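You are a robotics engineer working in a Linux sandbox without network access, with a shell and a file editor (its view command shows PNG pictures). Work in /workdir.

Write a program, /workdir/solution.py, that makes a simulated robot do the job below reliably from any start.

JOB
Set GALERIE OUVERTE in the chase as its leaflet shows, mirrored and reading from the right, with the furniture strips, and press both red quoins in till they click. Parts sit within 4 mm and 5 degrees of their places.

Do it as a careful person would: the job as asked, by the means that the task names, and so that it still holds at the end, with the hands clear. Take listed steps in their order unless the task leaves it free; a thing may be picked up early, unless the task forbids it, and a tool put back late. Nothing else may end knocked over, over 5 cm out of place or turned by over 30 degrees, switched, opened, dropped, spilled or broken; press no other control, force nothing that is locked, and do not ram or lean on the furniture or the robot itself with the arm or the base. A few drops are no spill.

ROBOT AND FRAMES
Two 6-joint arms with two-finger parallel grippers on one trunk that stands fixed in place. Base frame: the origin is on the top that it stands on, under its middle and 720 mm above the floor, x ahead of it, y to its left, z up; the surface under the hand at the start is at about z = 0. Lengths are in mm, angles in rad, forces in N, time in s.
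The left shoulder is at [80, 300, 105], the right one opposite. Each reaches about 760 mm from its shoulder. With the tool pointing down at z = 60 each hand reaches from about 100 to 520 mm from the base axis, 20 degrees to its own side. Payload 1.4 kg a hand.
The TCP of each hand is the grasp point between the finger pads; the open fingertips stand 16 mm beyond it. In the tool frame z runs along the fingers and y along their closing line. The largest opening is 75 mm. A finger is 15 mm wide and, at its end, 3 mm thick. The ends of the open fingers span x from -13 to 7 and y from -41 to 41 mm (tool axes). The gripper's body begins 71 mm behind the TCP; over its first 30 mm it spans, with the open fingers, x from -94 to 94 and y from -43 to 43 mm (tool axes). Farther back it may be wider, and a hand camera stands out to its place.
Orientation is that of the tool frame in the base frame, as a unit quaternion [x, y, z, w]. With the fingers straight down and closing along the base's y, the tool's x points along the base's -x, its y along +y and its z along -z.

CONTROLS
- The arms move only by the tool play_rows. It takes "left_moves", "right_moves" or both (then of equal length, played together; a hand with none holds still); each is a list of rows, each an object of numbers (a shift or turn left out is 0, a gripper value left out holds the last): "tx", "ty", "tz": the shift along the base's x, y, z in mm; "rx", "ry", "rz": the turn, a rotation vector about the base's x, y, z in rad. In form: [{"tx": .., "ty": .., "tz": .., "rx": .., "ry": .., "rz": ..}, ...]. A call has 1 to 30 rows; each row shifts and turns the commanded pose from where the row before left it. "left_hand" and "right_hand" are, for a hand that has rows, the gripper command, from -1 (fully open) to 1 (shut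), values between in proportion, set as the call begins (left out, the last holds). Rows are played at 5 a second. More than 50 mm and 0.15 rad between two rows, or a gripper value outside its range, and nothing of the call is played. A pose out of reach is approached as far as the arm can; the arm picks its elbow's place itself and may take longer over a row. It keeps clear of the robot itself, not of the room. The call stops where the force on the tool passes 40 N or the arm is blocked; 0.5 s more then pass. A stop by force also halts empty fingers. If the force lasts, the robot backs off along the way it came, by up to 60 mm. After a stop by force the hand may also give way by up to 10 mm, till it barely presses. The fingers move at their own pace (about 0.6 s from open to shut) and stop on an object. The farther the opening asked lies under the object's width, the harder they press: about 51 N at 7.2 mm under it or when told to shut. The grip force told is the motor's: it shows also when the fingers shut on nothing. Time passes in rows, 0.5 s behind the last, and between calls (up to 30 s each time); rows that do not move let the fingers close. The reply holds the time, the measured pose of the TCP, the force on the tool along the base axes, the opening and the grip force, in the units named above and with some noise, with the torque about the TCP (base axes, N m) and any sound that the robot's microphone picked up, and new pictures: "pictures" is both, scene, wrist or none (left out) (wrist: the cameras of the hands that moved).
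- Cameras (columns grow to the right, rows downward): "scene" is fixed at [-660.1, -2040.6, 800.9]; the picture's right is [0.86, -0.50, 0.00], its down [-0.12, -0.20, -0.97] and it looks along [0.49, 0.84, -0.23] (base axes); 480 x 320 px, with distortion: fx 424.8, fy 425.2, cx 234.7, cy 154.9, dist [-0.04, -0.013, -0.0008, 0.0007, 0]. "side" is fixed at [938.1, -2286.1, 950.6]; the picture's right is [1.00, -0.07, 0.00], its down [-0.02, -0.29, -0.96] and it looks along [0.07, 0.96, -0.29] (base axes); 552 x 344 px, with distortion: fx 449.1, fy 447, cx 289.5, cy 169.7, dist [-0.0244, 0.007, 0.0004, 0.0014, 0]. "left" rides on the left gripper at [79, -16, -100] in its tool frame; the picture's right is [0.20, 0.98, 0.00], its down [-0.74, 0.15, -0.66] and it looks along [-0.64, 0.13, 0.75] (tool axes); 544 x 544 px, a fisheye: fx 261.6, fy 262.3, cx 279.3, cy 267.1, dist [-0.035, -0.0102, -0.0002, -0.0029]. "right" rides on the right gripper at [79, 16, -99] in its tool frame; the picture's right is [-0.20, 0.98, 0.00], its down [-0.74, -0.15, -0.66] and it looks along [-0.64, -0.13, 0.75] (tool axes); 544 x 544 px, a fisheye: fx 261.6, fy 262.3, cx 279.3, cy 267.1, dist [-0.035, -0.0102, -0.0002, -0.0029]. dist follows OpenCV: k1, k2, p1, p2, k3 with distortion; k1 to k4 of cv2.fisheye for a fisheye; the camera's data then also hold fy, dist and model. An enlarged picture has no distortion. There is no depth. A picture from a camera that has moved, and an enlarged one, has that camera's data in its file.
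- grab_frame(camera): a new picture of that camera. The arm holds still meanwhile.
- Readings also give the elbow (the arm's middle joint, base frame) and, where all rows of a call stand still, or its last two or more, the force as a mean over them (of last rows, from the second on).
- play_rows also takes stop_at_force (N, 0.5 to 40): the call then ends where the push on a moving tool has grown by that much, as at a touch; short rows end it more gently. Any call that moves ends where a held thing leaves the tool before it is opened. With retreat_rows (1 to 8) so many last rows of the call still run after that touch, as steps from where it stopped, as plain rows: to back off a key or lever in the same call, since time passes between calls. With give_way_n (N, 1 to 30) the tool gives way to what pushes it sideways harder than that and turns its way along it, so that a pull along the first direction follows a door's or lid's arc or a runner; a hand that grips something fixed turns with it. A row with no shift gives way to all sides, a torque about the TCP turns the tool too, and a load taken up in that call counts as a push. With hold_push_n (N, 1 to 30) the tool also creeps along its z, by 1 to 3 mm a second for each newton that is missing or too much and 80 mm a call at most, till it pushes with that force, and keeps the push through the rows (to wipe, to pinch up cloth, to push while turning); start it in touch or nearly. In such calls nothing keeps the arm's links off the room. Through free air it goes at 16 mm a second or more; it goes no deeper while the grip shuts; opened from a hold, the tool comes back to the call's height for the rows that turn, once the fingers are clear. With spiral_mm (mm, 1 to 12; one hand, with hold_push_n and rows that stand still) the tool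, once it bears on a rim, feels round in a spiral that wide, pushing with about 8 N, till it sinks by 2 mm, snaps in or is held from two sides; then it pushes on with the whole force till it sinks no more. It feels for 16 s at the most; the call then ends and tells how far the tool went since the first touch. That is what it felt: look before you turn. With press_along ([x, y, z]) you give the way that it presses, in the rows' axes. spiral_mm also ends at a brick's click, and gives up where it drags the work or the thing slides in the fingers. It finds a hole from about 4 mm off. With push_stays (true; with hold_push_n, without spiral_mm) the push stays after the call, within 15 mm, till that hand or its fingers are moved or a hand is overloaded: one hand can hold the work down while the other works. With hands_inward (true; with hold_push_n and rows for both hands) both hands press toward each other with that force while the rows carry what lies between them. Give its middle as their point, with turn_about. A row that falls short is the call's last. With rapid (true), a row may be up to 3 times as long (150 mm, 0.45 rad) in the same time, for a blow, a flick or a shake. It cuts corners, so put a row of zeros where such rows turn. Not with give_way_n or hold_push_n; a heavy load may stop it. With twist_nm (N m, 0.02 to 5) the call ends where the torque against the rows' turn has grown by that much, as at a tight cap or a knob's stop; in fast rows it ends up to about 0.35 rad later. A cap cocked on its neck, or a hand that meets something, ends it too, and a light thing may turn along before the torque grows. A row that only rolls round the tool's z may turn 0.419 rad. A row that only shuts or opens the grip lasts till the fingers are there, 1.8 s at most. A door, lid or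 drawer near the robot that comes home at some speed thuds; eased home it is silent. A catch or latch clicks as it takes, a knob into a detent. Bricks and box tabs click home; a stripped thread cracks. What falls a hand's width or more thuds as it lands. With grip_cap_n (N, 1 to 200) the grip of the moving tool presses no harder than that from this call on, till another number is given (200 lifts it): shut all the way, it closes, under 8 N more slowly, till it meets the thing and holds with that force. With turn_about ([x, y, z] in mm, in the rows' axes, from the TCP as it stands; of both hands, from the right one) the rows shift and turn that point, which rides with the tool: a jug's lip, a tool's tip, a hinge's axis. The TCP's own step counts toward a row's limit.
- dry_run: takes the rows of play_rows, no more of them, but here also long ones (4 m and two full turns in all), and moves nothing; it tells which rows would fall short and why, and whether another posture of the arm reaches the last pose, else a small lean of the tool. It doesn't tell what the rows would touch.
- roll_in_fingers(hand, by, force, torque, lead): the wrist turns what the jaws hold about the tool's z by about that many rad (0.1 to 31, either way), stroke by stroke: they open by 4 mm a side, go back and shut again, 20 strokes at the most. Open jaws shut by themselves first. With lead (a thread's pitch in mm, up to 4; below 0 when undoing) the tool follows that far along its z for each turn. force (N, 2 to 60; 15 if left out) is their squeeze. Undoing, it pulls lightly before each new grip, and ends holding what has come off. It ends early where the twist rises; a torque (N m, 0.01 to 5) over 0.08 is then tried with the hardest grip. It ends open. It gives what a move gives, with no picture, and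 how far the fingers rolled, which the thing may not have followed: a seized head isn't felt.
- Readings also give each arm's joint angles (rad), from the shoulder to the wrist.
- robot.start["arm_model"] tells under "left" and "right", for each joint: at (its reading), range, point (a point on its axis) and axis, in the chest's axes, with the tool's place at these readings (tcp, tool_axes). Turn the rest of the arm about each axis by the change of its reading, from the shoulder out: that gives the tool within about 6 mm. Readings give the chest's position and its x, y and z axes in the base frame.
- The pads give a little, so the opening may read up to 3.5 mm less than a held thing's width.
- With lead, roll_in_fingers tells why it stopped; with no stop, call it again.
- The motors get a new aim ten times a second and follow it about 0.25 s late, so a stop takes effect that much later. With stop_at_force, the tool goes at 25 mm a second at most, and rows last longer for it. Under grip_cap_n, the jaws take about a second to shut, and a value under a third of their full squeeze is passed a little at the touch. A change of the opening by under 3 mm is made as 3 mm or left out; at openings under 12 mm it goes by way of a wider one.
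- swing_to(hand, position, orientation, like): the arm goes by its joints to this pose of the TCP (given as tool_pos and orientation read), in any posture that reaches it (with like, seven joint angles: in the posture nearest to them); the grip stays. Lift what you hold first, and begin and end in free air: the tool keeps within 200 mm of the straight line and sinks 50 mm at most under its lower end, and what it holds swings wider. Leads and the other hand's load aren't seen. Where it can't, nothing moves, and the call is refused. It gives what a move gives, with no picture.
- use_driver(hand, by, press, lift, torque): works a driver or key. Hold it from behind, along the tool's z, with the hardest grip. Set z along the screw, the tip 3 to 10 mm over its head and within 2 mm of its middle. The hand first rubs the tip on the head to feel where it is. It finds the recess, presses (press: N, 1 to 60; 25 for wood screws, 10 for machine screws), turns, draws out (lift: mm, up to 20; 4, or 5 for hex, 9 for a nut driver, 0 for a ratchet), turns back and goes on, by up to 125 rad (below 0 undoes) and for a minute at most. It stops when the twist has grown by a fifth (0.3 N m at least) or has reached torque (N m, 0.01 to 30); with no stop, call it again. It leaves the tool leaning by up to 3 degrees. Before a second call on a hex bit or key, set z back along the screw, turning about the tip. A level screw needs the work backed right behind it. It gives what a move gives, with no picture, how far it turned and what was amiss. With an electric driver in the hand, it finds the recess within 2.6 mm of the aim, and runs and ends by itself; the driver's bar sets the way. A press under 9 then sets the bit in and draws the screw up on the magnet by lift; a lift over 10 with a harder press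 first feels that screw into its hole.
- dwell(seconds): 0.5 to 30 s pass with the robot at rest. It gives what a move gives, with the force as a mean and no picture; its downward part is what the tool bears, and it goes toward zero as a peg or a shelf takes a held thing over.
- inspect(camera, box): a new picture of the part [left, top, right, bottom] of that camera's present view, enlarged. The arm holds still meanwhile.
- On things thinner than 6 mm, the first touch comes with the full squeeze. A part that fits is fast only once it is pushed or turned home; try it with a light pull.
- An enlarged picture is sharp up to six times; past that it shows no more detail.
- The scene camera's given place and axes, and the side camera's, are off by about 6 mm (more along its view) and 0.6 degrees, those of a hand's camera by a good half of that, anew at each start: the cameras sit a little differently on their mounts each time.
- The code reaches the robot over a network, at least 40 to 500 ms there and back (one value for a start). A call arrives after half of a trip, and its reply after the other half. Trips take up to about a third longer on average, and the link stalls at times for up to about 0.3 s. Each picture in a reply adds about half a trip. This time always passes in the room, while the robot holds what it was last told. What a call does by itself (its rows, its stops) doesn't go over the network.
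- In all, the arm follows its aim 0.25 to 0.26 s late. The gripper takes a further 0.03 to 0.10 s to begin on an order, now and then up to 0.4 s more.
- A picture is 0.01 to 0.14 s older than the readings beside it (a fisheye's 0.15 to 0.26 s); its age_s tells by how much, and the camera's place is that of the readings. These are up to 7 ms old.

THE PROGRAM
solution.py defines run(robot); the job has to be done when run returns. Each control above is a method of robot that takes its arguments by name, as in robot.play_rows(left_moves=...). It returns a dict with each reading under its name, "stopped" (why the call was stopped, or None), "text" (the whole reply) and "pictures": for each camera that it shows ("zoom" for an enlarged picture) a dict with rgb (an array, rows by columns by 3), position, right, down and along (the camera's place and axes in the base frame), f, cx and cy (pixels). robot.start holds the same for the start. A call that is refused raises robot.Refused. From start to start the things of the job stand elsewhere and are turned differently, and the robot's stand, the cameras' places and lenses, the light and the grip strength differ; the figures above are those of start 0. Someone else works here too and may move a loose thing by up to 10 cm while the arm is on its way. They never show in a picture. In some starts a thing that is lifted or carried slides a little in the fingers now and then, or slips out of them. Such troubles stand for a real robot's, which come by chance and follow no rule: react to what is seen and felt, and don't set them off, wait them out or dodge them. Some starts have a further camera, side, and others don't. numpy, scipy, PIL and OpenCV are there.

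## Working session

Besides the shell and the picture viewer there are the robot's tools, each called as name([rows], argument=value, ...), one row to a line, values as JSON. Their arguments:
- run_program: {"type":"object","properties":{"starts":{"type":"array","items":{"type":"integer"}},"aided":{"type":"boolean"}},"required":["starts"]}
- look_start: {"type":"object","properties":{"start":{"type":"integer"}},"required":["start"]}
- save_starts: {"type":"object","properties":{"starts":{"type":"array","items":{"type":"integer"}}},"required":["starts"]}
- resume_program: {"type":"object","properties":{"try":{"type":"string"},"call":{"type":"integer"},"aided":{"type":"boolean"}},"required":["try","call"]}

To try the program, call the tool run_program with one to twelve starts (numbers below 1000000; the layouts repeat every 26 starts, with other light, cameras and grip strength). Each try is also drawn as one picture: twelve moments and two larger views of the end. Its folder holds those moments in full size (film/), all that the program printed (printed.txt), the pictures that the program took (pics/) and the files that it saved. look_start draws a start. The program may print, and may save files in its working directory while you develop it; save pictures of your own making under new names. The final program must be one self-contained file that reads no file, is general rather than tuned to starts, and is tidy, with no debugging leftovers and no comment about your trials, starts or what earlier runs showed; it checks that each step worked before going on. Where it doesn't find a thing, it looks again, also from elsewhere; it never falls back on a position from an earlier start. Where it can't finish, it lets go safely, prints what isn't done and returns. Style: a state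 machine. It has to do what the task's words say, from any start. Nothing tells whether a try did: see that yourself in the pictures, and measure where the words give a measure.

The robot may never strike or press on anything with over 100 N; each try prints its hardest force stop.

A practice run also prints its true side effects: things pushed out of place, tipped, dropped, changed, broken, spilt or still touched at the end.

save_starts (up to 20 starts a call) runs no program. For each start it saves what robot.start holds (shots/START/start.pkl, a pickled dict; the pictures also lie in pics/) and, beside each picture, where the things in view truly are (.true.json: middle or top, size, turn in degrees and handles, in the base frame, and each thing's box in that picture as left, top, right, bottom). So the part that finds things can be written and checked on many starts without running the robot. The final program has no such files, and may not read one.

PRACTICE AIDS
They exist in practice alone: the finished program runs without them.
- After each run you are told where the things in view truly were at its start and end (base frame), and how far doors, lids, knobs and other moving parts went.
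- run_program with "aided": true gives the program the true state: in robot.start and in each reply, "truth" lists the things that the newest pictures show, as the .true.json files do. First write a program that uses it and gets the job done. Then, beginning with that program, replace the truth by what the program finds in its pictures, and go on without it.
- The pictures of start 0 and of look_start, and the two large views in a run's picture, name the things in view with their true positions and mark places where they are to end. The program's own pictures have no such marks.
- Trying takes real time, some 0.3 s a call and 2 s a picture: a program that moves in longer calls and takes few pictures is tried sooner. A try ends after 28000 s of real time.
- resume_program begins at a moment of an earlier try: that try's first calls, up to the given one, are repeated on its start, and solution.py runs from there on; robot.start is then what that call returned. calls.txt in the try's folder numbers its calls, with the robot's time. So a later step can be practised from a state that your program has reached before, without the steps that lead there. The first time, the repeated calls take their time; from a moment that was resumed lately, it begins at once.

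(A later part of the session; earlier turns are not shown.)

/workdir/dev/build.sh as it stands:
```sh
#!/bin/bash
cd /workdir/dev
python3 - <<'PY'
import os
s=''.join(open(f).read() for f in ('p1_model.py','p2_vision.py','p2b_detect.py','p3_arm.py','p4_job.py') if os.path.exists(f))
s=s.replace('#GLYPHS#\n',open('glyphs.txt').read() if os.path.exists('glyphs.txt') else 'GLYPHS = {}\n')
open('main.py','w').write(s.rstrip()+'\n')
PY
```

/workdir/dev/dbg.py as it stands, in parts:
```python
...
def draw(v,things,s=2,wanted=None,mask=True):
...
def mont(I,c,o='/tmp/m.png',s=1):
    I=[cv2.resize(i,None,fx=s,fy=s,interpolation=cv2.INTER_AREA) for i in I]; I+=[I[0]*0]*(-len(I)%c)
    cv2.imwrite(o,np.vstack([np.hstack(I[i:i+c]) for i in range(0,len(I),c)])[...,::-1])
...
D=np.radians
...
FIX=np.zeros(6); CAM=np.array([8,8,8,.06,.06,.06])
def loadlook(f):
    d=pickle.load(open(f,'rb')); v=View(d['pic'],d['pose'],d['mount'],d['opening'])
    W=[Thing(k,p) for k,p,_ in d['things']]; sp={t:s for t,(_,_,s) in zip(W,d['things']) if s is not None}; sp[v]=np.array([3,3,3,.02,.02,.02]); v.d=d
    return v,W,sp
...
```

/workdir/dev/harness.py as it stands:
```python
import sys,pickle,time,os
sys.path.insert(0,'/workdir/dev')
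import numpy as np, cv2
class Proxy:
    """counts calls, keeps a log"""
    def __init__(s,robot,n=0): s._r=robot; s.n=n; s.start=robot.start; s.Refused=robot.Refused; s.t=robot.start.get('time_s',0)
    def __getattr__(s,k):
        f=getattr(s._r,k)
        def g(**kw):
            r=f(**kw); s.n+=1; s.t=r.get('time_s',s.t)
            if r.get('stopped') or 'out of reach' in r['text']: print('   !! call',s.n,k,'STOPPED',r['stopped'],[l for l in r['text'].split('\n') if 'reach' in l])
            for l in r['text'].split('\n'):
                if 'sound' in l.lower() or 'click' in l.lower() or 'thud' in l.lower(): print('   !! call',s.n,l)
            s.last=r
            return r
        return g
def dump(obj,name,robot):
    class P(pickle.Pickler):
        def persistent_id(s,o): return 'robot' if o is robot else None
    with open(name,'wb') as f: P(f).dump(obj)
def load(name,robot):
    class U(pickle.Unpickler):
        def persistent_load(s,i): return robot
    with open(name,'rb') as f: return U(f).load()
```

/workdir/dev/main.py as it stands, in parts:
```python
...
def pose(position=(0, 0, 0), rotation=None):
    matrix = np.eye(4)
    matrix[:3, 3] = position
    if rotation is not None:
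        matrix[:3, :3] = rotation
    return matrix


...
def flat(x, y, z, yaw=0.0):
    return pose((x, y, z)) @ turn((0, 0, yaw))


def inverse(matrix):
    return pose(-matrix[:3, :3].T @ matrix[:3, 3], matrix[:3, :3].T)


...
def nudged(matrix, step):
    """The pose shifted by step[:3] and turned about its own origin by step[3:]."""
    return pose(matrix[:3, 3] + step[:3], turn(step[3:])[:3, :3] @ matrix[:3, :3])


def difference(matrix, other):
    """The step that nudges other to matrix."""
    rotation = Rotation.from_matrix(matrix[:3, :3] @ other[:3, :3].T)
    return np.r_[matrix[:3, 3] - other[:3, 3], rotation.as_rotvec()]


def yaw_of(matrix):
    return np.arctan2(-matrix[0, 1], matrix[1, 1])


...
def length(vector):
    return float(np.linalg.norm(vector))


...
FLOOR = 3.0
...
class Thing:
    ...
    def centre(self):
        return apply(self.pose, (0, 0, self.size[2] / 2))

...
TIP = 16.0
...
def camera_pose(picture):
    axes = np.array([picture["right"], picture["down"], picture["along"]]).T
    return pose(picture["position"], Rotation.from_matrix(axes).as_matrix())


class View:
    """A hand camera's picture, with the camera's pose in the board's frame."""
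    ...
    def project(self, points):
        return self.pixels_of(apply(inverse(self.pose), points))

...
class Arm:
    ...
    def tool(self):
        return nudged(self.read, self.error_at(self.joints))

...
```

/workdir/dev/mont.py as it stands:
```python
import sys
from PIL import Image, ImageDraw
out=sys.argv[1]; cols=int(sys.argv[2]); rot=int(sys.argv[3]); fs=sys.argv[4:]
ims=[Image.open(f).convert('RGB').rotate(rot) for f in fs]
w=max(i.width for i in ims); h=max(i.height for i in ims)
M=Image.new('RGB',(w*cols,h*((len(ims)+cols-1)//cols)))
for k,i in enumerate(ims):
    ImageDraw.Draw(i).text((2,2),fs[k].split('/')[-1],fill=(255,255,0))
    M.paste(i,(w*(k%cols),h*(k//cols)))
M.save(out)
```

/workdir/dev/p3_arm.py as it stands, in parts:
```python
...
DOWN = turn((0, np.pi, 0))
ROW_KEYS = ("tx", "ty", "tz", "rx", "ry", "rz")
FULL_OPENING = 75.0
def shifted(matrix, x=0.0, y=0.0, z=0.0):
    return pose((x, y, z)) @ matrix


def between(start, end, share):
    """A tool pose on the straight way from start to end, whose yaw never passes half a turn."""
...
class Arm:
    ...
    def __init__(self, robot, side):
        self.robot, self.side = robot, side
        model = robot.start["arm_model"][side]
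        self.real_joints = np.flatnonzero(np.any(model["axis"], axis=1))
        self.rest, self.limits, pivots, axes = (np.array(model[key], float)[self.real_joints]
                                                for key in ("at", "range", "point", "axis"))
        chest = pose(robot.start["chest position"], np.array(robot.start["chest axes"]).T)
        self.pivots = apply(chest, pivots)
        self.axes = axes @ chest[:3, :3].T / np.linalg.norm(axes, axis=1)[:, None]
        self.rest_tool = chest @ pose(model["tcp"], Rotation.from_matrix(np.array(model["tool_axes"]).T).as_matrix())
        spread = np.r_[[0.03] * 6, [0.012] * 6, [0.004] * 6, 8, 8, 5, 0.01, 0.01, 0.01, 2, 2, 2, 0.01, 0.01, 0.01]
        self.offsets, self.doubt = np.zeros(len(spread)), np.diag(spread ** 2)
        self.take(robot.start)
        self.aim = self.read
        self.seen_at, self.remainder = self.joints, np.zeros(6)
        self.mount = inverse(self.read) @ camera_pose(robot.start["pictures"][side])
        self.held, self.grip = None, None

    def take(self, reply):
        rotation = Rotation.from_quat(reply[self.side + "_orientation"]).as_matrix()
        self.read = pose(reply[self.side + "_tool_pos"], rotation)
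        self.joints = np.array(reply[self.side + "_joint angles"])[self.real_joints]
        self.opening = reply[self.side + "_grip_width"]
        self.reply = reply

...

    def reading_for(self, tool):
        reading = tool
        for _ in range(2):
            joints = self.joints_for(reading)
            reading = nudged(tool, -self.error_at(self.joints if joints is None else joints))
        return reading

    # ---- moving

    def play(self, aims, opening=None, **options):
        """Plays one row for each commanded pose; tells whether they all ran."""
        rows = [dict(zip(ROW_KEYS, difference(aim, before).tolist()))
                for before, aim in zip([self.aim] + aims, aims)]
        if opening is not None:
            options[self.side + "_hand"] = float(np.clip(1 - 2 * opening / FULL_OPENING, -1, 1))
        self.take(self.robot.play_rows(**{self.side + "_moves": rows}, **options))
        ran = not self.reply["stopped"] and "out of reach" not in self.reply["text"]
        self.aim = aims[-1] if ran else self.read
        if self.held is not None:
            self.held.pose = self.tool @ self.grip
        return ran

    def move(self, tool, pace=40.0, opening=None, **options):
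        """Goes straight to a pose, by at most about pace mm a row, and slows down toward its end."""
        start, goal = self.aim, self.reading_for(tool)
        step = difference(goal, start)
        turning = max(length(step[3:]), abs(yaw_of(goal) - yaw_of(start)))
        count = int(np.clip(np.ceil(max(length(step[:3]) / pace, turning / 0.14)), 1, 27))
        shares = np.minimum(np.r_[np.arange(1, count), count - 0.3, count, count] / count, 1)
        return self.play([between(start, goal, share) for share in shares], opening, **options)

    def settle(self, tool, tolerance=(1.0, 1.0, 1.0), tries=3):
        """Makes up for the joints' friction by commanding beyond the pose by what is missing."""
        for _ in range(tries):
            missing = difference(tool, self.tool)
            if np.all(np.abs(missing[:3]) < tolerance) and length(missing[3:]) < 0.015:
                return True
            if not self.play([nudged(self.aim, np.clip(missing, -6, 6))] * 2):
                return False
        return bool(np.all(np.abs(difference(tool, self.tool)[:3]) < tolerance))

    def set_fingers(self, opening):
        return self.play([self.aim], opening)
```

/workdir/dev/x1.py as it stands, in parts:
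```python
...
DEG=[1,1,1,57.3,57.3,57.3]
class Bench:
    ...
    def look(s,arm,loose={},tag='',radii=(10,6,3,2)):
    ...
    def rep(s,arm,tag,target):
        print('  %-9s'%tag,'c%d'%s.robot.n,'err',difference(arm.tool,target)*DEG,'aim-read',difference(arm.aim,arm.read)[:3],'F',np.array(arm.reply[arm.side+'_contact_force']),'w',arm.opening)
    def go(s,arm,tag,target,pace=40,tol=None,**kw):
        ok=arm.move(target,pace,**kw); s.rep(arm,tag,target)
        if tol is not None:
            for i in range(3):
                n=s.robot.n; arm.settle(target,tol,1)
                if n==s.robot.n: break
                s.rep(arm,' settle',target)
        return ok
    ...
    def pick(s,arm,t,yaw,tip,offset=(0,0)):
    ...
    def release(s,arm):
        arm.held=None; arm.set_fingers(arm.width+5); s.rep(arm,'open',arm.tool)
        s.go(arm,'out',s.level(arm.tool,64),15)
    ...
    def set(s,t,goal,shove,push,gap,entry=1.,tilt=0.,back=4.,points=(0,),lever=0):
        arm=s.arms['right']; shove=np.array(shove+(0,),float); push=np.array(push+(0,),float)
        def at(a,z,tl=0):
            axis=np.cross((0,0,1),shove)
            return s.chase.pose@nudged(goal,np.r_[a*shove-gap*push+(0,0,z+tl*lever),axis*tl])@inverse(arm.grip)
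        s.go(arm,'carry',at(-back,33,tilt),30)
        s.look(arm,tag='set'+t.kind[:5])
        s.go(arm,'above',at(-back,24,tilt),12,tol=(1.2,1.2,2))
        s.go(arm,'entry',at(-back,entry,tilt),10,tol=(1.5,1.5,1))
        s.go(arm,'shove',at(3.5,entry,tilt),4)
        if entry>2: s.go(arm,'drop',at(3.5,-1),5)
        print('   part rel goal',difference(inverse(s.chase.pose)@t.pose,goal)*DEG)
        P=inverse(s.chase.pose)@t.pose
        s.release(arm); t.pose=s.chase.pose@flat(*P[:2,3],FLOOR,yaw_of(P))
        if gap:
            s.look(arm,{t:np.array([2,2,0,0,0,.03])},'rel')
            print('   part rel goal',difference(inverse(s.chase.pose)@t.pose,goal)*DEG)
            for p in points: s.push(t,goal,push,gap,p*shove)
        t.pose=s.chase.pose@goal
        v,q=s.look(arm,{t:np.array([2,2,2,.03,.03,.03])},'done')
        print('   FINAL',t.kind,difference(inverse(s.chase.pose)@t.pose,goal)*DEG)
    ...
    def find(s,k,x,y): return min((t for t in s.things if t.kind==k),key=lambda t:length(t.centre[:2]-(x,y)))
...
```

```bash
cd /workdir/dev; python3 - <<'PY'
s=open('p3_arm.py').read()
i=s.index("    # ---- moving")
s=s[:i]+'''    # ---- moving

    def play(self, aims, opening=None, **options):
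        """Plays one row for each commanded pose; tells whether they all ran."""
        for first in range(0, len(aims), 30):
            batch = aims[first:first + 30]
            rows = [dict(zip(ROW_KEYS, difference(aim, before).tolist()))
                    for before, aim in zip([self.aim] + batch, batch)]
            if opening is not None:
                options[self.side + "_hand"] = float(np.clip(1 - 2 * opening / FULL_OPENING, -1, 1))
            self.take(self.robot.play_rows(**{self.side + "_moves": rows}, **options))
            if self.held is not None:
                self.held.pose = self.tool @ self.grip
            if self.reply["stopped"] or "out of reach" in self.reply["text"]:
                self.aim, self.unsure_of_aim = self.read, 1.0
                return False
            self.aim = batch[-1]
        return True

    def move(self, tool, pace=40.0, opening=None, **options):
        """Goes straight to a pose, by at most about pace mm a row, and slows down toward its end."""
        start, goal = self.aim, self.reading_for(tool)
        step = difference(goal, start)
        turning = max(length(step[3:]), abs(yaw_of(goal) - yaw_of(start)))
        count = max(int(np.ceil(max(length(step[:3]) / pace, turning / 0.135))), 1)
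        shares = np.minimum(np.r_[np.arange(1, count), count - 0.3, count, count] / count, 1)
        return self.play([between(start, goal, share) for share in shares], opening, **options)

    def fly(self, tool, pace=40.0, opening=None):
        """A move through free air, after which the distance to the command is the arm's sag."""
        if not self.move(tool, pace, opening):
            return False
        self.aim = nudged(self.aim, self.unsure_of_aim * difference(self.read, self.aim))
        self.unsure_of_aim = max(self.unsure_of_aim / (1 + self.unsure_of_aim), 0.12)
        return True

    def settle(self, tool, tolerance=(1.0, 1.0, 1.0), tries=3):
        """Makes up for the joints' friction by commanding a little beyond the pose."""
        goal, most = self.reading_for(tool), np.array([7, 7, 7, 0.03, 0.03, 0.03])
        for share in (1.0, 0.7, 0.7, 0.7)[:tries]:
            missing = difference(tool, self.tool)
            if np.all(np.abs(missing[:3]) < tolerance) and length(missing[3:]) < 0.015:
                break
            beyond = np.clip(difference(self.aim, goal) + share * missing, -most, most)
            if not self.play([nudged(goal, beyond)] * 2):
                break
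        return difference(self.tool, tool)[:3]

    def set_fingers(self, opening):
        return self.play([self.aim], opening)


'''
s=s.replace("        self.aim = self.read\n        self.seen_at","        self.aim, self.unsure_of_aim = self.read, 0.3\n        self.seen_at")
s=s.replace("8, 8, 5, 0.01, 0.01, 0.01, 2,","8, 8, 5, 0.01, 0.01, 0.02, 2,")
open('p3_arm.py','w').write(s)
PY
./build.sh
cat > x2.py <<'EOF'
from x1 import *
def run(robot):
    robot=Proxy(robot,0); b=Bench(robot); R=b.arms['right']
    b.go(R,'survey',flat(310,-330,130)@DOWN); b.look(R,tag='s',radii=(14,10,6,3,2))
    b.go(R,'survey',flat(300,-150,130)@DOWN); b.look(R,tag='s')
    b.go(R,'survey',flat(300,-200,100,D(90))@DOWN); b.look(R,tag='s')
    t=b.find('quoin',459,-284)
    b.pick(R,t,0,10)
    goal=flat(-58.8,-55,FLOOR)
    at=lambda z:b.chase.pose@shifted(goal,z=z)@inverse(R.grip)
    b.go(R,'carry',at(33),30); b.look(R,tag='set')
    b.go(R,'above',at(20),12,tol=(1,.7,2)); b.look(R,tag='set')
    b.go(R,'above',at(8),6,tol=(1,.7,2))
    b.go(R,'down',at(-2),3)
    print('   part rel goal',difference(inverse(b.chase.pose)@t.pose,goal)*DEG)
    P=t.pose; b.release(R); t.pose=P
    b.look(R,{t:np.array([2,2,3,.05,.05,.05])},'rel')
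    print('   part rel goal',difference(inverse(b.chase.pose)@t.pose,goal)*DEG)
    dump(b,'ckq.pkl',robot); print('call',robot.n)
    top=lambda z:b.chase.pose@flat(-58.8,-55,FLOOR+18+TIP+z,D(90))@DOWN
    b.go(R,'over',top(25),opening=0); b.look(R,{t:np.array([2,2,3,.05,.05,.05])},'over')
    b.go(R,'near',top(6),8,tol=(1,1,2))
    for z in range(0,-45,-4):
        ok=R.move(top(z),3); b.rep(R,'press %d'%z,top(0))
        if not ok or 'click' in R.reply['text']: break
    print(R.reply['text'])
    b.go(R,'up',top(25),10); b.look(R,{t:np.array([2,2,3,.05,.05,.05])},'end')
    print('   part rel goal',difference(inverse(b.chase.pose)@t.pose,goal)*DEG)
    b.go(R,'up',top(45),10)
    b.go(R,'up',top(65),10)
EOF
cat > ../solution.py <<'EOF'
import sys; sys.path.insert(0,'/workdir/dev')
import x2
def run(robot): x2.run(robot)
EOF
```

```text
(no output)
```

run_program(starts=[0])

```text
start 0: the program ran to its end; ended at 59 s after 43 calls; force stops 1, the hardest at 41 N; side effects: none; picture: runs/013_start0/film.png
truly, at the start (base frame, mm): iron chase middle [288.0, -114.0, 20.0], turned -90.0 degrees; letter g block middle [229.0, -344.0, 24.0], turned -93.0 degrees; letter a block middle [307.0, 251.0, 24.0], turned -90.0 degrees; letter l block middle [309.0, -344.0, 24.0], turned -87.0 degrees; letter e block middle [389.0, -344.0, 24.0], turned -91.0 degrees; letter r block middle [227.0, 251.0, 24.0], turned -88.0 degrees; letter i block middle [229.0, -404.0, 24.0], turned -92.0 degrees; letter e block middle [387.0, 316.0, 24.0], turned -89.0 degrees; long furniture strip middle [423.0, 96.0, 20.0], turned -90.0 degrees; letter o block middle [308.0, -284.0, 24.0], turned -92.0 degrees; letter u block middle [387.0, 251.0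, 24.0], turned -89.0 degrees; letter v block middle [227.0, 316.0, 24.0], turned -93.0 degrees; letter e block middle [307.0, 316.0, 24.0], turned -90.0 degrees; letter r block middle [388.0, -284.0, 24.0], turned -87.0 degrees; letter t block middle [228.0, -284.0, 24.0], turned -91.0 degrees; letter e block middle [309.0, -404.0, 24.0], turned -88.0 degrees
truly, at the end (base frame, mm): iron chase middle [288.0, -114.0, 20.0], turned -90.0 degrees; letter g block middle [229.0, -344.0, 24.0], turned -93.0 degrees; letter a block middle [308.0, 251.0, 24.0], turned -90.0 degrees; letter l block middle [309.0, -344.0, 24.0], turned -87.0 degrees; letter e block middle [389.0, -344.0, 24.0], turned -91.0 degrees; letter r block middle [228.0, 251.0, 24.0], turned -88.0 degrees; letter i block middle [229.0, -404.0, 24.0], turned -92.0 degrees; letter e block middle [387.0, 316.0, 24.0], turned -89.0 degrees; long furniture strip middle [423.0, 96.0, 20.0], turned -90.0 degrees; letter o block middle [309.0, -284.0, 24.0], turned -92.0 degrees; letter u block middle [388.0, 251.0, 24.0], turned -89.0 degrees; letter v block middle [227.0, 316.0, 24.0], turned -93.0 degrees; letter e block middle [307.0, 316.0, 24.0], turned -90.0 degrees; letter r block middle [389.0, -284.0, 24.0], turned -87.0 degrees; letter t block middle [229.0, -284.0, 24.0], turned -91.0 degrees; letter e block middle [309.0, -404.0, 24.0], turned -88.0 degrees
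33 err [ 0.43  1.02  2.59  0.25 -0.64 -0.03] aim-read [ -0.89  -0.99 -22.46] F [-0.7  0.4 19.3] w 0.0
  press -24 c34 err [ 0.83  1.14  2.2   0.09 -0.8  -0.04] aim-read [ -1.36  -1.09 -26.04] F [-0.9  1.6 23.3] w 0.0
  press -28 c35 err [-0.34  0.83  0.87  0.09 -0.8  -0.2 ] aim-read [ -0.24  -0.79 -28.73] F [-0.7  1.7 25.5] w 0.0
  press -32 c36 err [-1.32 -0.55 -0.99 -0.31 -0.56 -0.04] aim-read [  0.68   0.6  -30.92] F [-1.5  2.3 28.4] w 0.0
  press -36 c37 err [-1.6  -0.46 -2.14 -0.39 -0.48 -0.04] aim-read [  0.91   0.5  -33.81] F [-1.5  3.  30.6] w 0.0
  press -40 c38 err [-1.5  -0.35 -2.22 -0.39 -0.48 -0.2 ] aim-read [  0.73   0.4  -37.7 ] F [-1.7  3.3 33.5] w 0.0
   !! call 39 play_rows STOPPED stopped in row 4 (right hand): the force on the tool passed its limit at 41 N (the readings are from after the stop); the commanded pose is now the measured one []
  press -44 c39 err [-4.43 -3.75  4.23 -0.86 -0.33 -0.21] aim-read [0. 0. 0.] F [0.1 0.3 2.4] w 0.0
time_s: 54.0
left_tool_pos: [399.1, 295.1, 113.4]
left_orientation: [0.001, 1.0, -0.003, -0.007]
left_contact_force: [-0.3, -0.3, 0.1]
left_ft_torque: [0.01, 0.04, -0.04]
left_grip_width: 74.9
left_gripper_force: 0.1
left_joint angles: [0.009, 0.449, 0.0, 1.323, 1.384, 1.564, 0.007]
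left_elbow: [195.1, 299.0, 342.9]
right_tool_pos: [226.9, -178.4, 52.5]
right_orientation: [0.711, -0.703, -0.007, 0.029]
right_contact_force: [0.1, 0.3, 2.4]
right_ft_torque: [-0.1, 0.09, 0.01]
right_grip_width: 0.0
right_gripper_force: 0.0
right_joint angles: [0.775, -0.044, 0.0, 2.168, 1.075, 1.559, -0.808]
right_elbow: [66.0, -294.2, 368.9]
right joints allow a turn about the tool's z of: [3.142, -1.222]
chest position: [0.1, -0.1, 104.9]
chest axes: [[1.0, 0.0, 0.0], [0.0, 1.0, 0.0], [0.0, 0.0, 1.0]]
stops so far: 1, the hardest at 41 N
stopped in row 4 (right hand): the force on the tool passed its limit at 41 N (the readings are from after the stop); the commanded pose is now the measured one
  up        c40 err [ 4.05  3.38 -8.13  0.31 -0.73 -0.03] aim-read [-3.89 -3.35  8.26] F [-2.2 -0.4 -0.9] w 0.0
look 8 end call 41 n 1067 0.85 innov [-0.47  0.16 -0.05 -0.02 -0.14  0.28]
    quoin [85.48  0.93] moved [ 0.47  0.21 -1.44  0.26 -1.98 -0.11]
   part rel goal [-0.3  -0.47  1.19  0.05 -1.46 -0.02]
  up        c42 err [ 3.63  2.16 -7.67  0.04 -0.62  0.24] aim-read [-3.49 -2.13  7.79] F [-0.7 -0.8 -1.3] w 0.0
  up        c43 err [ 4.33  3.24 -7.84  0.04 -0.6   0.23] aim-read [-4.19 -3.2   7.97] F [-0.5 -0.3 -1.2] w 0.0
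```

```bash
cd /workdir/runs/013_start0; sed -n 1,52p printed.txt | cut -c1-170; python3 ../../dev/mont.py /tmp/m.png 3 0 v005* v006* v007* v008* 2>&1 | tail -1; ls
```

```text
  survey    c1 err [-0.31  2.14 -0.99  0.3   0.35 -0.24] aim-read [ 0.33 -2.11  0.94] F [ 4.  -0.1  1.4] w 74.9
look 0 s call 2 n 1532 0.81 innov [ 2.02 -1.37 -0.05 -0.94  0.12  0.04]
  survey    c3 err [ 0.45 -0.31  0.18  0.29 -0.24 -0.07] aim-read [-0.44  0.3  -0.14] F [-1.2 -1.3 -2. ] w 74.9
look 1 s call 4 n 1794 0.92 innov [ 3.27  1.18 -1.61 -0.97 -0.64 -0.29]
  survey    c5 err [ 0.91  0.13  1.07 -0.33 -0.1  -0.29] aim-read [-0.94 -0.14 -1.07] F [2.  1.5 0.6] w 74.9
look 2 s call 6 n 1191 0.80 innov [-2.53 -0.63  0.82 -0.06 -0.6  -0.1 ]
  up        c7 err [-0.02  0.11  0.    0.01 -0.   -0.  ] aim-read [ 0.01 -0.12 -0.01] F [-0.8  0.2 -0.7] w 74.9
  hover     c8 err [-0.63  2.15  0.43 -0.12 -0.16  0.19] aim-read [ 0.63 -2.1  -0.41] F [-4.8  0.7 -1.2] w 71.8
look 3 pickquoin call 9 n 846 0.87 innov [ 0.03  0.65 -3.22 -0.21  0.31  0.14]
    quoin [121.7    0.98] moved [-0.3  -0.17  0.   -0.    0.    0.01]
  down      c10 err [ 0.87  0.77  2.19 -0.32  0.03  0.08] aim-read [-0.96 -0.73 -2.19] F [0.5 0.1 0.1] w 71.8
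   settle   c11 err [-2.45 -0.4  -4.79 -0.1   0.6   0.09] aim-read [ 1.66 -0.39  2.52] F [-7.9  1.4 -2. ] w 71.8
   settle   c12 err [ 1.47 -0.09 -0.55  0.13 -0.31 -0.14] aim-read [ 0.11 -0.3   3.22] F [2.  0.  0.1] w 71.8
  shut      c13 err [ 0.97  0.11 -0.24  0.36 -0.31 -0.02] aim-read [ 0.61 -0.5   2.92] F [0.6 0.1 0. ] w 49.0
  lift      c14 err [ 0.22  1.11 -2.98  0.23 -0.07  0.1 ] aim-read [-0.16 -1.11  2.98] F [-2.2 -0.6 -1.5] w 49.0
  carry     c15 err [ 2.5  -0.91 -1.51  0.07  0.14 -0.06] aim-read [-2.46  0.84  1.53] F [ 5.5  1.2 -0.3] w 49.0
look 4 set call 16 n 1329 0.81 innov [-0.45 -1.02 -0.04 -0.41 -0.27 -0.15]
   held quoin [96.    0.89] [ 0.79 -0.27  0.75 -0.11 -0.14  0.1 ]
  above     c17 err [ 0.13 -1.07  1.63 -0.2  -0.15  0.07] aim-read [-0.17  1.06 -1.59] F [ 0.2 -0.1  1.2] w 49.0
   settle   c18 err [ 0.38 -0.35 -1.01 -0.31 -0.03 -0.05] aim-read [-0.5   1.43 -0.62] F [-2.7 -1.3 -0.6] w 49.0
look 5 set call 19 n 1249 0.82 innov [-1.    0.15  0.23 -0.1   0.11  0.14]
   held quoin [96.    0.97] [-0.12  0.08  0.28 -0.1  -0.46 -0.01]
  above     c20 err [ 0.25  0.    1.1  -0.51 -0.27  0.1 ] aim-read [-0.28  0.05 -1.05] F [-0.3  0.4 -0.2] w 49.0
  down      c21 err [ 0.39  0.08  4.17 -0.28 -0.16  0.11] aim-read [-0.48 -0.05 -4.13] F [0.1 0.6 3.2] w 49.0
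   part rel goal [ 0.45 -0.04  2.17 -0.28 -0.16  0.11]
  open      c22 err [0. 0. 0. 0. 0. 0.] aim-read [-0.58 -0.05 -3.23] F [0.3 0.7 1.7] w 55.1
  out       c23 err [ 0.07 -0.52 -1.84 -0.13  0.23  0.23] aim-read [-0.06  0.51  1.82] F [-3.5 -2.3 -3.2] w 55.1
look 6 rel call 24 n 1374 0.81 innov [ 0.77  0.11 -0.73  0.   -0.08 -0.13]
    quoin [91.93  1.  ] moved [-0.7  -0.11  0.05 -0.14 -0.26 -0.06]
   part rel goal [-0.36 -0.07  2.22 -0.42 -0.41  0.03]
call 24
  over      c25 err [ 1.19  2.3  -0.21  0.29 -0.28 -0.42] aim-read [-1.2  -2.26  0.25] F [ 1.7  1.5 -0.1] w 0.0
look 7 over call 26 n 1129 0.83 innov [ 0.14  0.05 -0.06 -0.03 -0.36 -0.19]
    quoin [91.83  0.74] moved [-0.61 -0.85  0.41  0.21  0.93 -0.02]
  near      c27 err [-0.04 -0.03  0.68 -0.26 -0.    0.05] aim-read [ 0.03  0.03 -0.71] F [-0.4 -0.5  1. ] w 0.0
  press 0   c28 err [ 0.51  0.69  3.41 -0.17 -0.08  0.05] aim-read [-0.59 -0.67 -3.4 ] F [0.3 0.9 2.9] w 0.0
  press -4  c29 err [ 0.61  0.89  3.21 -0.17 -0.08  0.05] aim-read [-0.77 -0.88 -7.19] F [1.  2.1 7.5] w 0.0
  press -8  c30 err [ 0.93  0.58  3.02 -0.09 -0.16  0.05] aim-read [ -1.15  -0.58 -10.98] F [-0.3  1.1 10.8] w 0.0
  press -12 c31 err [ 0.63  0.69  2.98  0.07 -0.32  0.05] aim-read [ -0.93  -0.68 -14.87] F [-0.7  1.2 14. ] w 0.0
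  press -16 c32 err [ 0.43  0.9   2.78  0.32 -0.56  0.05] aim-read [ -0.81  -0.89 -18.66] F [ 0.4  1.8 16.4] w 0.0
  press -20 c33 err [ 0.43  1.02  2.59  0.25 -0.64 -0.03] aim-read [ -0.89  -0.99 -22.46] F [-0.7  0.4 19.3] w 0.0
  press -24 c34 err [ 0.83  1.14  2.2   0.09 -0.8  -0.04] aim-read [ -1.36  -1.09 -26.04] F [-0.9  1.6 23.3] w 0.0
  press -28 c35 err [-0.34  0.83  0.87  0.09 -0.8  -0.2 ] aim-read [ -0.24  -0.79 -28.73] F [-0.7  1.7 25.5] w 0.0
  press -32 c36 err [-1.32 -0.55 -0.99 -0.31 -0.56 -0.04] aim-read [  0.68   0.6  -30.92] F [-1.5  2.3 28.4] w 0.0
  press -36 c37 err [-1.6  -0.46 -2.14 -0.39 -0.48 -0.04] aim-read [  0.91   0.5  -33.81] F [-1.5  3.  30.6] w 0.0
  press -40 c38 err [-1.5  -0.35 -2.22 -0.39 -0.48 -0.2 ] aim-read [  0.73   0.4  -37.7 ] F [-1.7  3.3 33.5] w 0.0
   !! call 39 play_rows STOPPED stopped in row 4 (right hand): the force on the tool passed its limit at 41 N (the readings are from after the stop); the commanded pose i
  press -44 c39 err [-4.43 -3.75  4.23 -0.86 -0.33 -0.21] aim-read [0. 0. 0.] F [0.1 0.3 2.4] w 0.0
time_s: 54.0
left_tool_pos: [399.1, 295.1, 113.4]
left_orientation: [0.001, 1.0, -0.003, -0.007]
left_contact_force: [-0.3, -0.3, 0.1]
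calls.txt
ckq.pkl
film
film.png
l000.pkl
l001.pkl
l002.pkl
l003.pkl
l004.pkl
l005.pkl
l006.pkl
l007.pkl
l008.pkl
pics
printed.txt
solution.py
v000_s.jpg
v001_s.jpg
v002_s.jpg
v003_pickquoin.jpg
v004_set.jpg
v005_set.jpg
v006_rel.jpg
v007_over.jpg
v008_end.jpg
```

```bash
cd /workdir/runs/013_start0; cat ../../dev/mont.py; cat calls.txt | tail -18 | cut -c1-200; python3 - <<'EOF'
import sys; sys.path.insert(0,'/workdir/dev')
from dbg import *
I=[]
for k in (5,6,7,8):
    v,W,sp=loadlook('l%03d.pkl'%k)
    u=v.project(np.array([[229,-169,30.]]))[0].astype(int)
    im=v.picture['rgb'][max(u[1]-80,0):u[1]+80,u[0]-110:u[0]+110][::-1,::-1]
    I.append(cv2.resize(im,(880,640),interpolation=cv2.INTER_CUBIC))
mont(I,2)
EOF
```

```text
import sys
from PIL import Image, ImageDraw
out=sys.argv[1]; cols=int(sys.argv[2]); rot=int(sys.argv[3]); fs=sys.argv[4:]
ims=[Image.open(f).convert('RGB').rotate(rot) for f in fs]
w=max(i.width for i in ims); h=max(i.height for i in ims)
M=Image.new('RGB',(w*cols,h*((len(ims)+cols-1)//cols)))
for k,i in enumerate(ims):
    ImageDraw.Draw(i).text((2,2),fs[k].split('/')[-1],fill=(255,255,0))
    M.paste(i,(w*(k%cols),h*(k//cols)))
M.save(out)
26 35.1 s grab_frame
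27 36.9 s play_rows
28 38.4 s play_rows
29 39.8 s play_rows
30 41.2 s play_rows
31 42.6 s play_rows
32 44.0 s play_rows
33 45.4 s play_rows
34 46.9 s play_rows
35 48.3 s play_rows
36 49.7 s play_rows
37 51.1 s play_rows
38 52.5 s play_rows
39 54.0 s play_rows
40 55.6 s play_rows
41 55.7 s grab_frame
42 57.5 s play_rows
43 58.9 s play_rows
```

View /tmp/m.png

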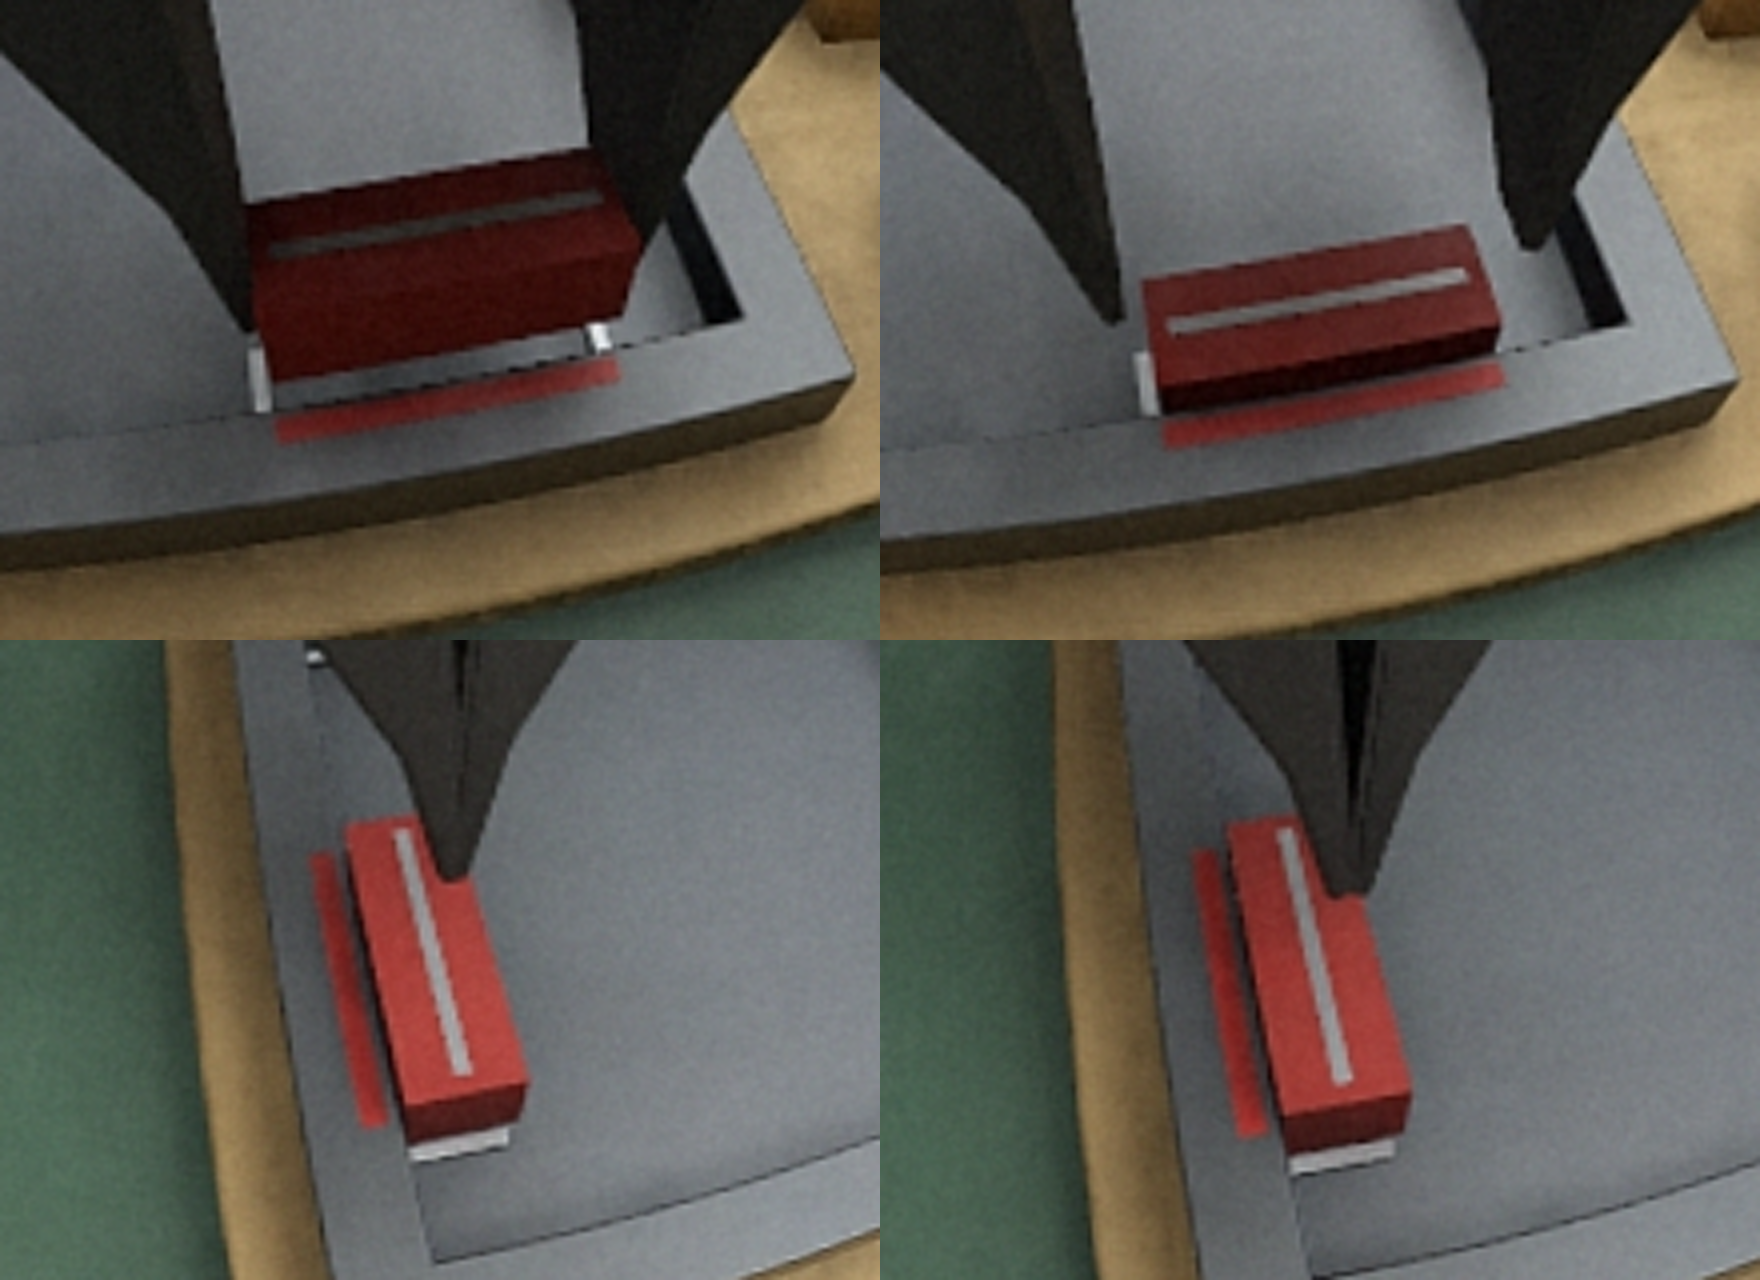

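```bash
cd /workdir/dev; cat > x3.py <<'EOF'
from x1 import *
def zoom(b,R,t,name):
    v,q=b.look(R,{t:np.array([2,2,3,.05,.05,.05])},name)
    print('   fisheye rel goal',difference(inverse(b.chase.pose)@t.pose,flat(-59,-55,FLOOR))*DEG)
    u=v.project(t.centre[None])[0]
    r=b.robot.inspect(camera='right',box=[int(u[0]-70),int(u[1]-60),int(u[0]+70),int(u[1]+60)])
    p=r['pictures']['zoom']; C=camera_pose(p); m=inverse(R.read)@C; F=camera_pose(v.picture)
    m=R.mount@inverse(F)@C
    z=View(p,R.tool@m,m,R.opening); cv2.imwrite('z_%s.png'%name,p['rgb'][::-1,::-1,::-1])
    q=fit(z,b.things,{z:np.array([2,2,2,.01,.01,.01]),b.chase:FIX,t:np.array([2,2,3,.05,.05,.05])},(14,10,6,3,2))
    print('   zoom rel goal',difference(inverse(b.chase.pose)@t.pose,flat(-59,-55,FLOOR))*DEG,q.values())
    cv2.imwrite('zd_%s.png'%name,draw(z,b.things,1)[...,::-1])
def run(robot):
    robot=Proxy(robot,24); b=load('/workdir/runs/013_start0/ckq.pkl',robot); R=b.arms['right']
    t=b.find('quoin',229,-169)
    top=lambda z,x=0:b.chase.pose@flat(-59+x,-55,FLOOR+18+TIP+z,0)@DOWN
    b.go(R,'over',top(25,-10),opening=60); zoom(b,R,t,'a')
    for F in (8,15,22,30):
        b.go(R,'near',top(12),opening=0); b.go(R,'near',top(5),8,tol=(1,1,2))
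        R.play([R.aim]*20,hold_push_n=F); b.rep(R,'hold %d'%F,top(0))
        print([l for l in R.reply['text'].split('\n') if not l.startswith(('left','chest','right_j','right_e'))], list(R.reply.keys()) if F==8 else '')
        R.unsure_of_aim=1; R.fly(shifted(R.tool,z=50)); b.rep(R,'up',top(0)); R.fly(top(25,-10),opening=60); b.rep(R,'over',top(25,-10)); zoom(b,R,t,'f%d'%F)
EOF
cat > ../solution.py <<'EOF'
import sys; sys.path.insert(0,'/workdir/dev')
import x3
def run(robot): x3.run(robot)
EOF
```

```text
(no output)
```

resume_program(try="013_start0", call=24)

```text
start 0: the program ran to its end; ended at 79 s after 36 calls; force stops 0; side effects: none; picture: runs/014_start0/film.png
truly, at the start (base frame, mm): iron chase middle [288.0, -114.0, 20.0], turned -90.0 degrees; letter g block middle [229.0, -344.0, 24.0], turned -93.0 degrees; letter a block middle [307.0, 251.0, 24.0], turned -90.0 degrees; letter l block middle [309.0, -344.0, 24.0], turned -87.0 degrees; letter e block middle [389.0, -344.0, 24.0], turned -91.0 degrees; letter r block middle [227.0, 251.0, 24.0], turned -88.0 degrees; letter i block middle [229.0, -404.0, 24.0], turned -92.0 degrees; letter e block middle [387.0, 316.0, 24.0], turned -89.0 degrees; long furniture strip middle [423.0, 96.0, 20.0], turned -90.0 degrees; letter o block middle [308.0, -284.0, 24.0], turned -92.0 degrees; letter u block middle [387.0, 251.0, 24.0], turned -89.0 degrees; letter v block middle [227.0, 316.0, 24.0], turned -93.0 degrees; letter e block middle [307.0, 316.0, 24.0], turned -90.0 degrees; letter r block middle [388.0, -284.0, 24.0], turned -87.0 degrees; letter t block middle [228.0, -284.0, 24.0], turned -91.0 degrees; letter e block middle [309.0, -404.0, 24.0],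 turned -88.0 degrees
truly, at the end (base frame, mm): iron chase middle [288.0, -114.0, 20.0], turned -90.0 degrees; letter g block middle [229.0, -344.0, 24.0], turned -93.0 degrees; letter a block middle [307.0, 251.0, 24.0], turned -90.0 degrees; letter l block middle [309.0, -344.0, 24.0], turned -87.0 degrees; letter e block middle [389.0, -344.0, 24.0], turned -91.0 degrees; letter r block middle [227.0, 251.0, 24.0], turned -88.0 degrees; letter i block middle [229.0, -404.0, 24.0], turned -92.0 degrees; letter e block middle [387.0, 316.0, 24.0], turned -89.0 degrees; long furniture strip middle [423.0, 96.0, 20.0], turned -90.0 degrees; letter o block middle [308.0, -284.0, 24.0], turned -92.0 degrees; letter u block middle [387.0, 251.0, 24.0], turned -89.0 degrees; letter v block middle [227.0, 316.0, 24.0], turned -93.0 degrees; letter e block middle [307.0, 316.0, 24.0], turned -90.0 degrees; letter r block middle [388.0, -284.0, 24.0], turned -87.0 degrees; letter t block middle [228.0, -284.0, 24.0], turned -91.0 degrees; letter e block middle [309.0, -404.0, 24.0], turned -88.0 degrees
-0.5] w 0.0
  hold 22   c48 err [-0.82  0.41  1.84  0.65 -0.85  0.29] aim-read [-0.24 -0.85  0.74] F [ 2.6  0.  23. ] w 0.0
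['time_s: 64.8', 'right_tool_pos: [228.4, -173.3, 50.9]', 'right_orientation: [-0.01, 1.0, 0.007, -0.024]', 'right_contact_force: [2.6, 0.0, 23.0]', 'right_mean force: [2.33, 0.31, 20.99]', 'right_ft_torque: [-0.13, -0.11, 0.0]', 'right_grip_width: 0.0', 'right_gripper_force: 39.3', "right joints allow a turn about the tool's z of: [1.571, -2.793]", 'heard: snap'] 
  up        c49 err [-1.44 -0.41 22.92  0.76 -0.85  0.29] aim-read [0. 0. 0.] F [ 1.   0.2 -1.9] w 0.0
  over      c50 err [ 1.34  0.64  0.48  0.   -0.29  0.28] aim-read [-0.69 -0.3  -0.21] F [ 1.5  0.8 -0.8] w 60.0
look 10 f22 call 51 n 1401 0.82 innov [ 0.3   0.44 -0.13 -0.02 -0.02  0.06]
    quoin [90.83  1.  ] moved [ 0.67 -0.29 -1.5   0.41  0.16  0.84]
   fisheye rel goal [-0.75  0.58  1.55  0.78 -0.03  0.51]
   zoom rel goal [-1.38  1.07  2.29  0.32 -0.18 -0.38] dict_values([(np.float64(125.71791981217923), np.float64(0.3653795950679988)), (np.float64(92.0), np.float64(0.9782608695652174))])
  near      c53 err [ 0.19  1.22  2.51 -0.05 -0.18  0.04] aim-read [-0.25 -1.16 -2.46] F [-0.4  0.4  1. ] w 0.0
  near      c54 err [-0.78  0.71  2.78 -0.17 -0.07  0.04] aim-read [ 0.72 -0.66 -2.74] F [0.4 1.4 0.7] w 0.0
   settle   c55 err [ 0.71 -0.57 -0.6  -0.07 -0.18 -0.07] aim-read [ 0.1  -0.16 -2.12] F [0.3 0.4 1.2] w 0.0
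  hold 30   c56 err [-1.67 -0.66 -1.49  0.51 -0.52  0.16] aim-read [ 2.6  -0.06  3.78] F [ 3.5 -2.  30.9] w 0.0
['time_s: 76.0', 'right_tool_pos: [227.2, -174.6, 47.8]', 'right_orientation: [-0.008, 1.0, 0.006, -0.027]', 'right_contact_force: [3.5, -2.0, 30.9]', 'right_mean force: [3.47, -0.05, 26.63]', 'right_ft_torque: [-0.1, -0.13, -0.03]', 'right_grip_width: 0.0', 'right_gripper_force: 35.1', "right joints allow a turn about the tool's z of: [1.571, -2.793]"] 
  up        c57 err [-4.37 -1.03  7.75  0.28 -0.07  0.16] aim-read [0. 0. 0.] F [ 0.2 -0.5 -2. ] w 0.0
  over      c58 err [-1.41  1.97 -0.87  0.12 -0.31 -0.19] aim-read [ 0.71 -0.94  0.46] F [ 0.9 -1.3 -1.4] w 60.0
look 11 f30 call 59 n 1348 0.82 innov [ 0.26 -0.11 -0.03 -0.   -0.   -0.11]
    quoin [90.92  1.  ] moved [ 0.72 -0.48 -0.84  0.11  0.13  0.62]
   fisheye rel goal [-0.69  0.47  1.45  0.43 -0.05  0.28]
   zoom rel goal [-2.34  1.41  3.95 -0.23 -0.31 -0.36] dict_values([(np.float64(124.15936702337386), np.float64(0.4699038461269265)), (np.float64(92.0), np.float64(0.967391304347826))])
```

```bash
cd /workdir/runs/014_start0; cut -c1-900 printed.txt | sed "s/'right_orientation.*grip_width//" | head -40; python3 ../../dev/mont.py /tmp/m.png 2 0 zd_a.png zd_f15.png zd_f22.png zd_f30.png
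```

```text
  over      c25 err [ 1.87 -0.14 -0.42  0.2  -0.29 -0.13] aim-read [-1.85  0.1   0.5 ] F [ 1.7 -0.1 -1.5] w 60.0
look 7 a call 26 n 1375 0.82 innov [ 0.18  0.11  0.56  0.12  0.09 -0.07]
    quoin [90.81  1.  ] moved [-0.16  0.16  0.06  0.25  0.04  0.24]
   fisheye rel goal [-0.26  0.09  2.28 -0.17 -0.37  0.25]
   zoom rel goal [-0.34  0.03  1.87 -0.16 -0.19 -0.19] dict_values([(np.float64(145.71791981217925), np.float64(0.29102941846729796)), (np.float64(92.0), np.float64(0.9347826086956522))])
  near      c28 err [-1.08  1.65  1.34  0.06  0.04  0.14] aim-read [ 1.02 -1.61 -1.36] F [-0.3  1.   0.8] w 0.0
  near      c29 err [-0.46  2.68  1.64  0.18  0.04  0.26] aim-read [ 0.39 -2.61 -1.64] F [2.2 2.1 2.3] w 0.0
   settle   c30 err [-0.29  0.29 -0.78  0.05  0.16  0.14] aim-read [ 0.75 -2.99 -0.88] F [0.5 1.1 0.5] w 0.0
  hold 8    c31 err [-0.27  0.82  3.07  0.17 -0.07  0.14] aim-read [ 0.75 -3.49  0.32] F [3.1 0.2 7.9] w 0.0
['time_s: 41.3', 'right_tool_pos: [228.4, -173.2, 52.5]', ', 'right_gripper_force', 'right_joint angles', 'right_elbow', "right joints allow a turn about the tool's z of", 'chest position', 'chest axes', 'pictures']
  up        c32 err [ 1.31  1.38 39.23  0.28  0.05  0.03] aim-read [0. 0. 0.] F [ 0.2 -1.  -1.2] w 0.0
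  over      c33 err [-0.89 -0.19  3.45  0.1   0.14  0.03] aim-read [ 0.4   0.08 -1.74] F [-0.2 -0.3  0.7] w 60.0
look 8 f8 call 34 n 1365 0.82 innov [-0.56 -0.1   0.13 -0.18  0.07  0.02]
    quoin [90.71  1.  ] moved [-0.18 -0.06  0.43 -0.29 -0.16 -0.01]
   fisheye rel goal [-0.53 -0.14  2.3  -0.45 -0.34 -0.15]
   zoom rel goal [-1.09  0.31  2.75  0.18 -0.18 -0.29] dict_values([(np.float64(134.48120039746038), np.float64(0.3540396351996654)), (np.float64(92.0), np.float64(0.967391304347826))])
  near      c36 err [-1.66  2.49  1.71  0.03 -0.12 -0.02] aim-read [ 1.59 -2.39 -1.71] F [0.2 0.9 0.2] w 0.0
  near      c37 err [-1.41  2.79  1.3  -0.09 -0.01 -0.03] aim-read [ 1.35 -2.69 -1.29] F [-0.8  0.1  0.4] w 0.0
   settle   c38 err [-1.26  0.53 -0.31 -0.1  -0.01 -0.02] aim-read [ 2.65 -3.28 -0.99] F [-0.4  0.5  0.1] w 0.0
   settle   c39 err [-0.84 -0.31 -0.3  -0.11 -0.01 -0.14] aim-read [ 3.51 -3.01 -0.68] F [-0.8  0.6  1.1] w 0.0
  hold 15   c40 err [-0.08  0.37  3.    0.68 -0.46  0.1 ] aim-read [ 2.81 -3.71  1.12] F [ 1.4  1.  17.3] w 0.0
['time_s: 53.5', 'right_tool_pos: [229.1, -173.4, 52.2]', : 0.0', 'right_gripper_force: 39.0', "right joints allow a turn about the tool's z of: [1.571, -2.793]"] 
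  up        c41 err [-3.99  2.07 30.89  0.59 -0.12  0.09] aim-read [0. 0. 0.] F [ 0.  -0.6 -1.7] w 0.0
  over      c42 err [ 1.2  -0.1   1.68  0.03 -0.13  0.09] aim-read [-0.62  0.04 -0.81] F [1.1 0.2 0.5] w 59.7
look 9 f15 call 43 n 1374 0.82 innov [-0.08 -0.19  0.1   0.07 -0.04 -0.01]
    quoin [90.78  1.  ] moved [ 0.38  0.04 -0.53 -0.11 -0.07  0.33]
   fisheye rel goal [-0.69  0.42  2.22  0.07 -0.24  0.03]
   zoom rel goal [-1.42  1.    3.06  0.37 -0.19 -0.37] dict_values([(np.float64(126.98182746233473), np.float64(0.37749309166292766)), (np.float64(92.0), np.float64(1.0))])
  near      c45 err [ 1.1   1.19  2.34  0.07 -0.28 -0.05] aim-read [-1.15 -1.17 -2.3 ] F [ 0.6 -0.9  0.2] w 0.0
  near      c46 err [ 1.15  0.48  2.59  0.19 -0.39 -0.06] aim-read [-1.19 -0.47 -2.48] F [-1.6 -0.3  0.7] w 0.0
   settle   c47 err [-0.59 -0.34 -1.14 -0.05 -0.05 -0.05] aim-read [-0.54 -0.15 -1.46] F [-3.4 -0.8 -0.5] w 0.0
  hold 22   c48 err [-0.82  0.41  1.84  0.65 -0.85  0.29] aim-read [-0.24 -0.85  0.74] F [ 2.6  0.  23. ] w 0.0
['time_s: 64.8', 'right_tool_pos: [228.4, -173.3, 50.9]', : 0.0', 'right_gripper_force: 39.3', "right joints allow a turn about the tool's z of: [1.571, -2.793]", 'heard: snap'] 
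  up        c49 err [-1.44 -0.41 22.92  0.76 -0.85  0.29] aim-read [0. 0. 0.] F [ 1.   0.2 -1.9] w 0.0
  over      c50 err [ 1.34  0.64  0.48  0.   -0.29  0.28] aim-read [-0.69 -0.3  -0.21] F [ 1.5  0.8 -0.8] w 60.0
look 10 f22 call 51 n 1401 0.82 innov [ 0.3   0.44 -0.13 -0.02 -0.02  0.06]
    quoin [90.83  1.  ] moved [ 0.67 -0.29 -1.5   0.41  0.16  0.84]
   fisheye rel goal [-0.75  0.58  1.55  0.78 -0.03  0.51]
   zoom rel goal [-1.38  1.07  2.29  0.32 -0.18 -0.38] dict_values([(np.float64(125.71791981217923), np.float64(0.3653795950679988)), (np.float64(92.0), np.float64(0.9782608695652174))])
  near      c53 err [ 0.19  1.22  2.51 -0.05 -0.18  0.04] aim-read [-0.25 -1.16 -2.46] F [-0.4  0.4  1. ] w 0.0
```

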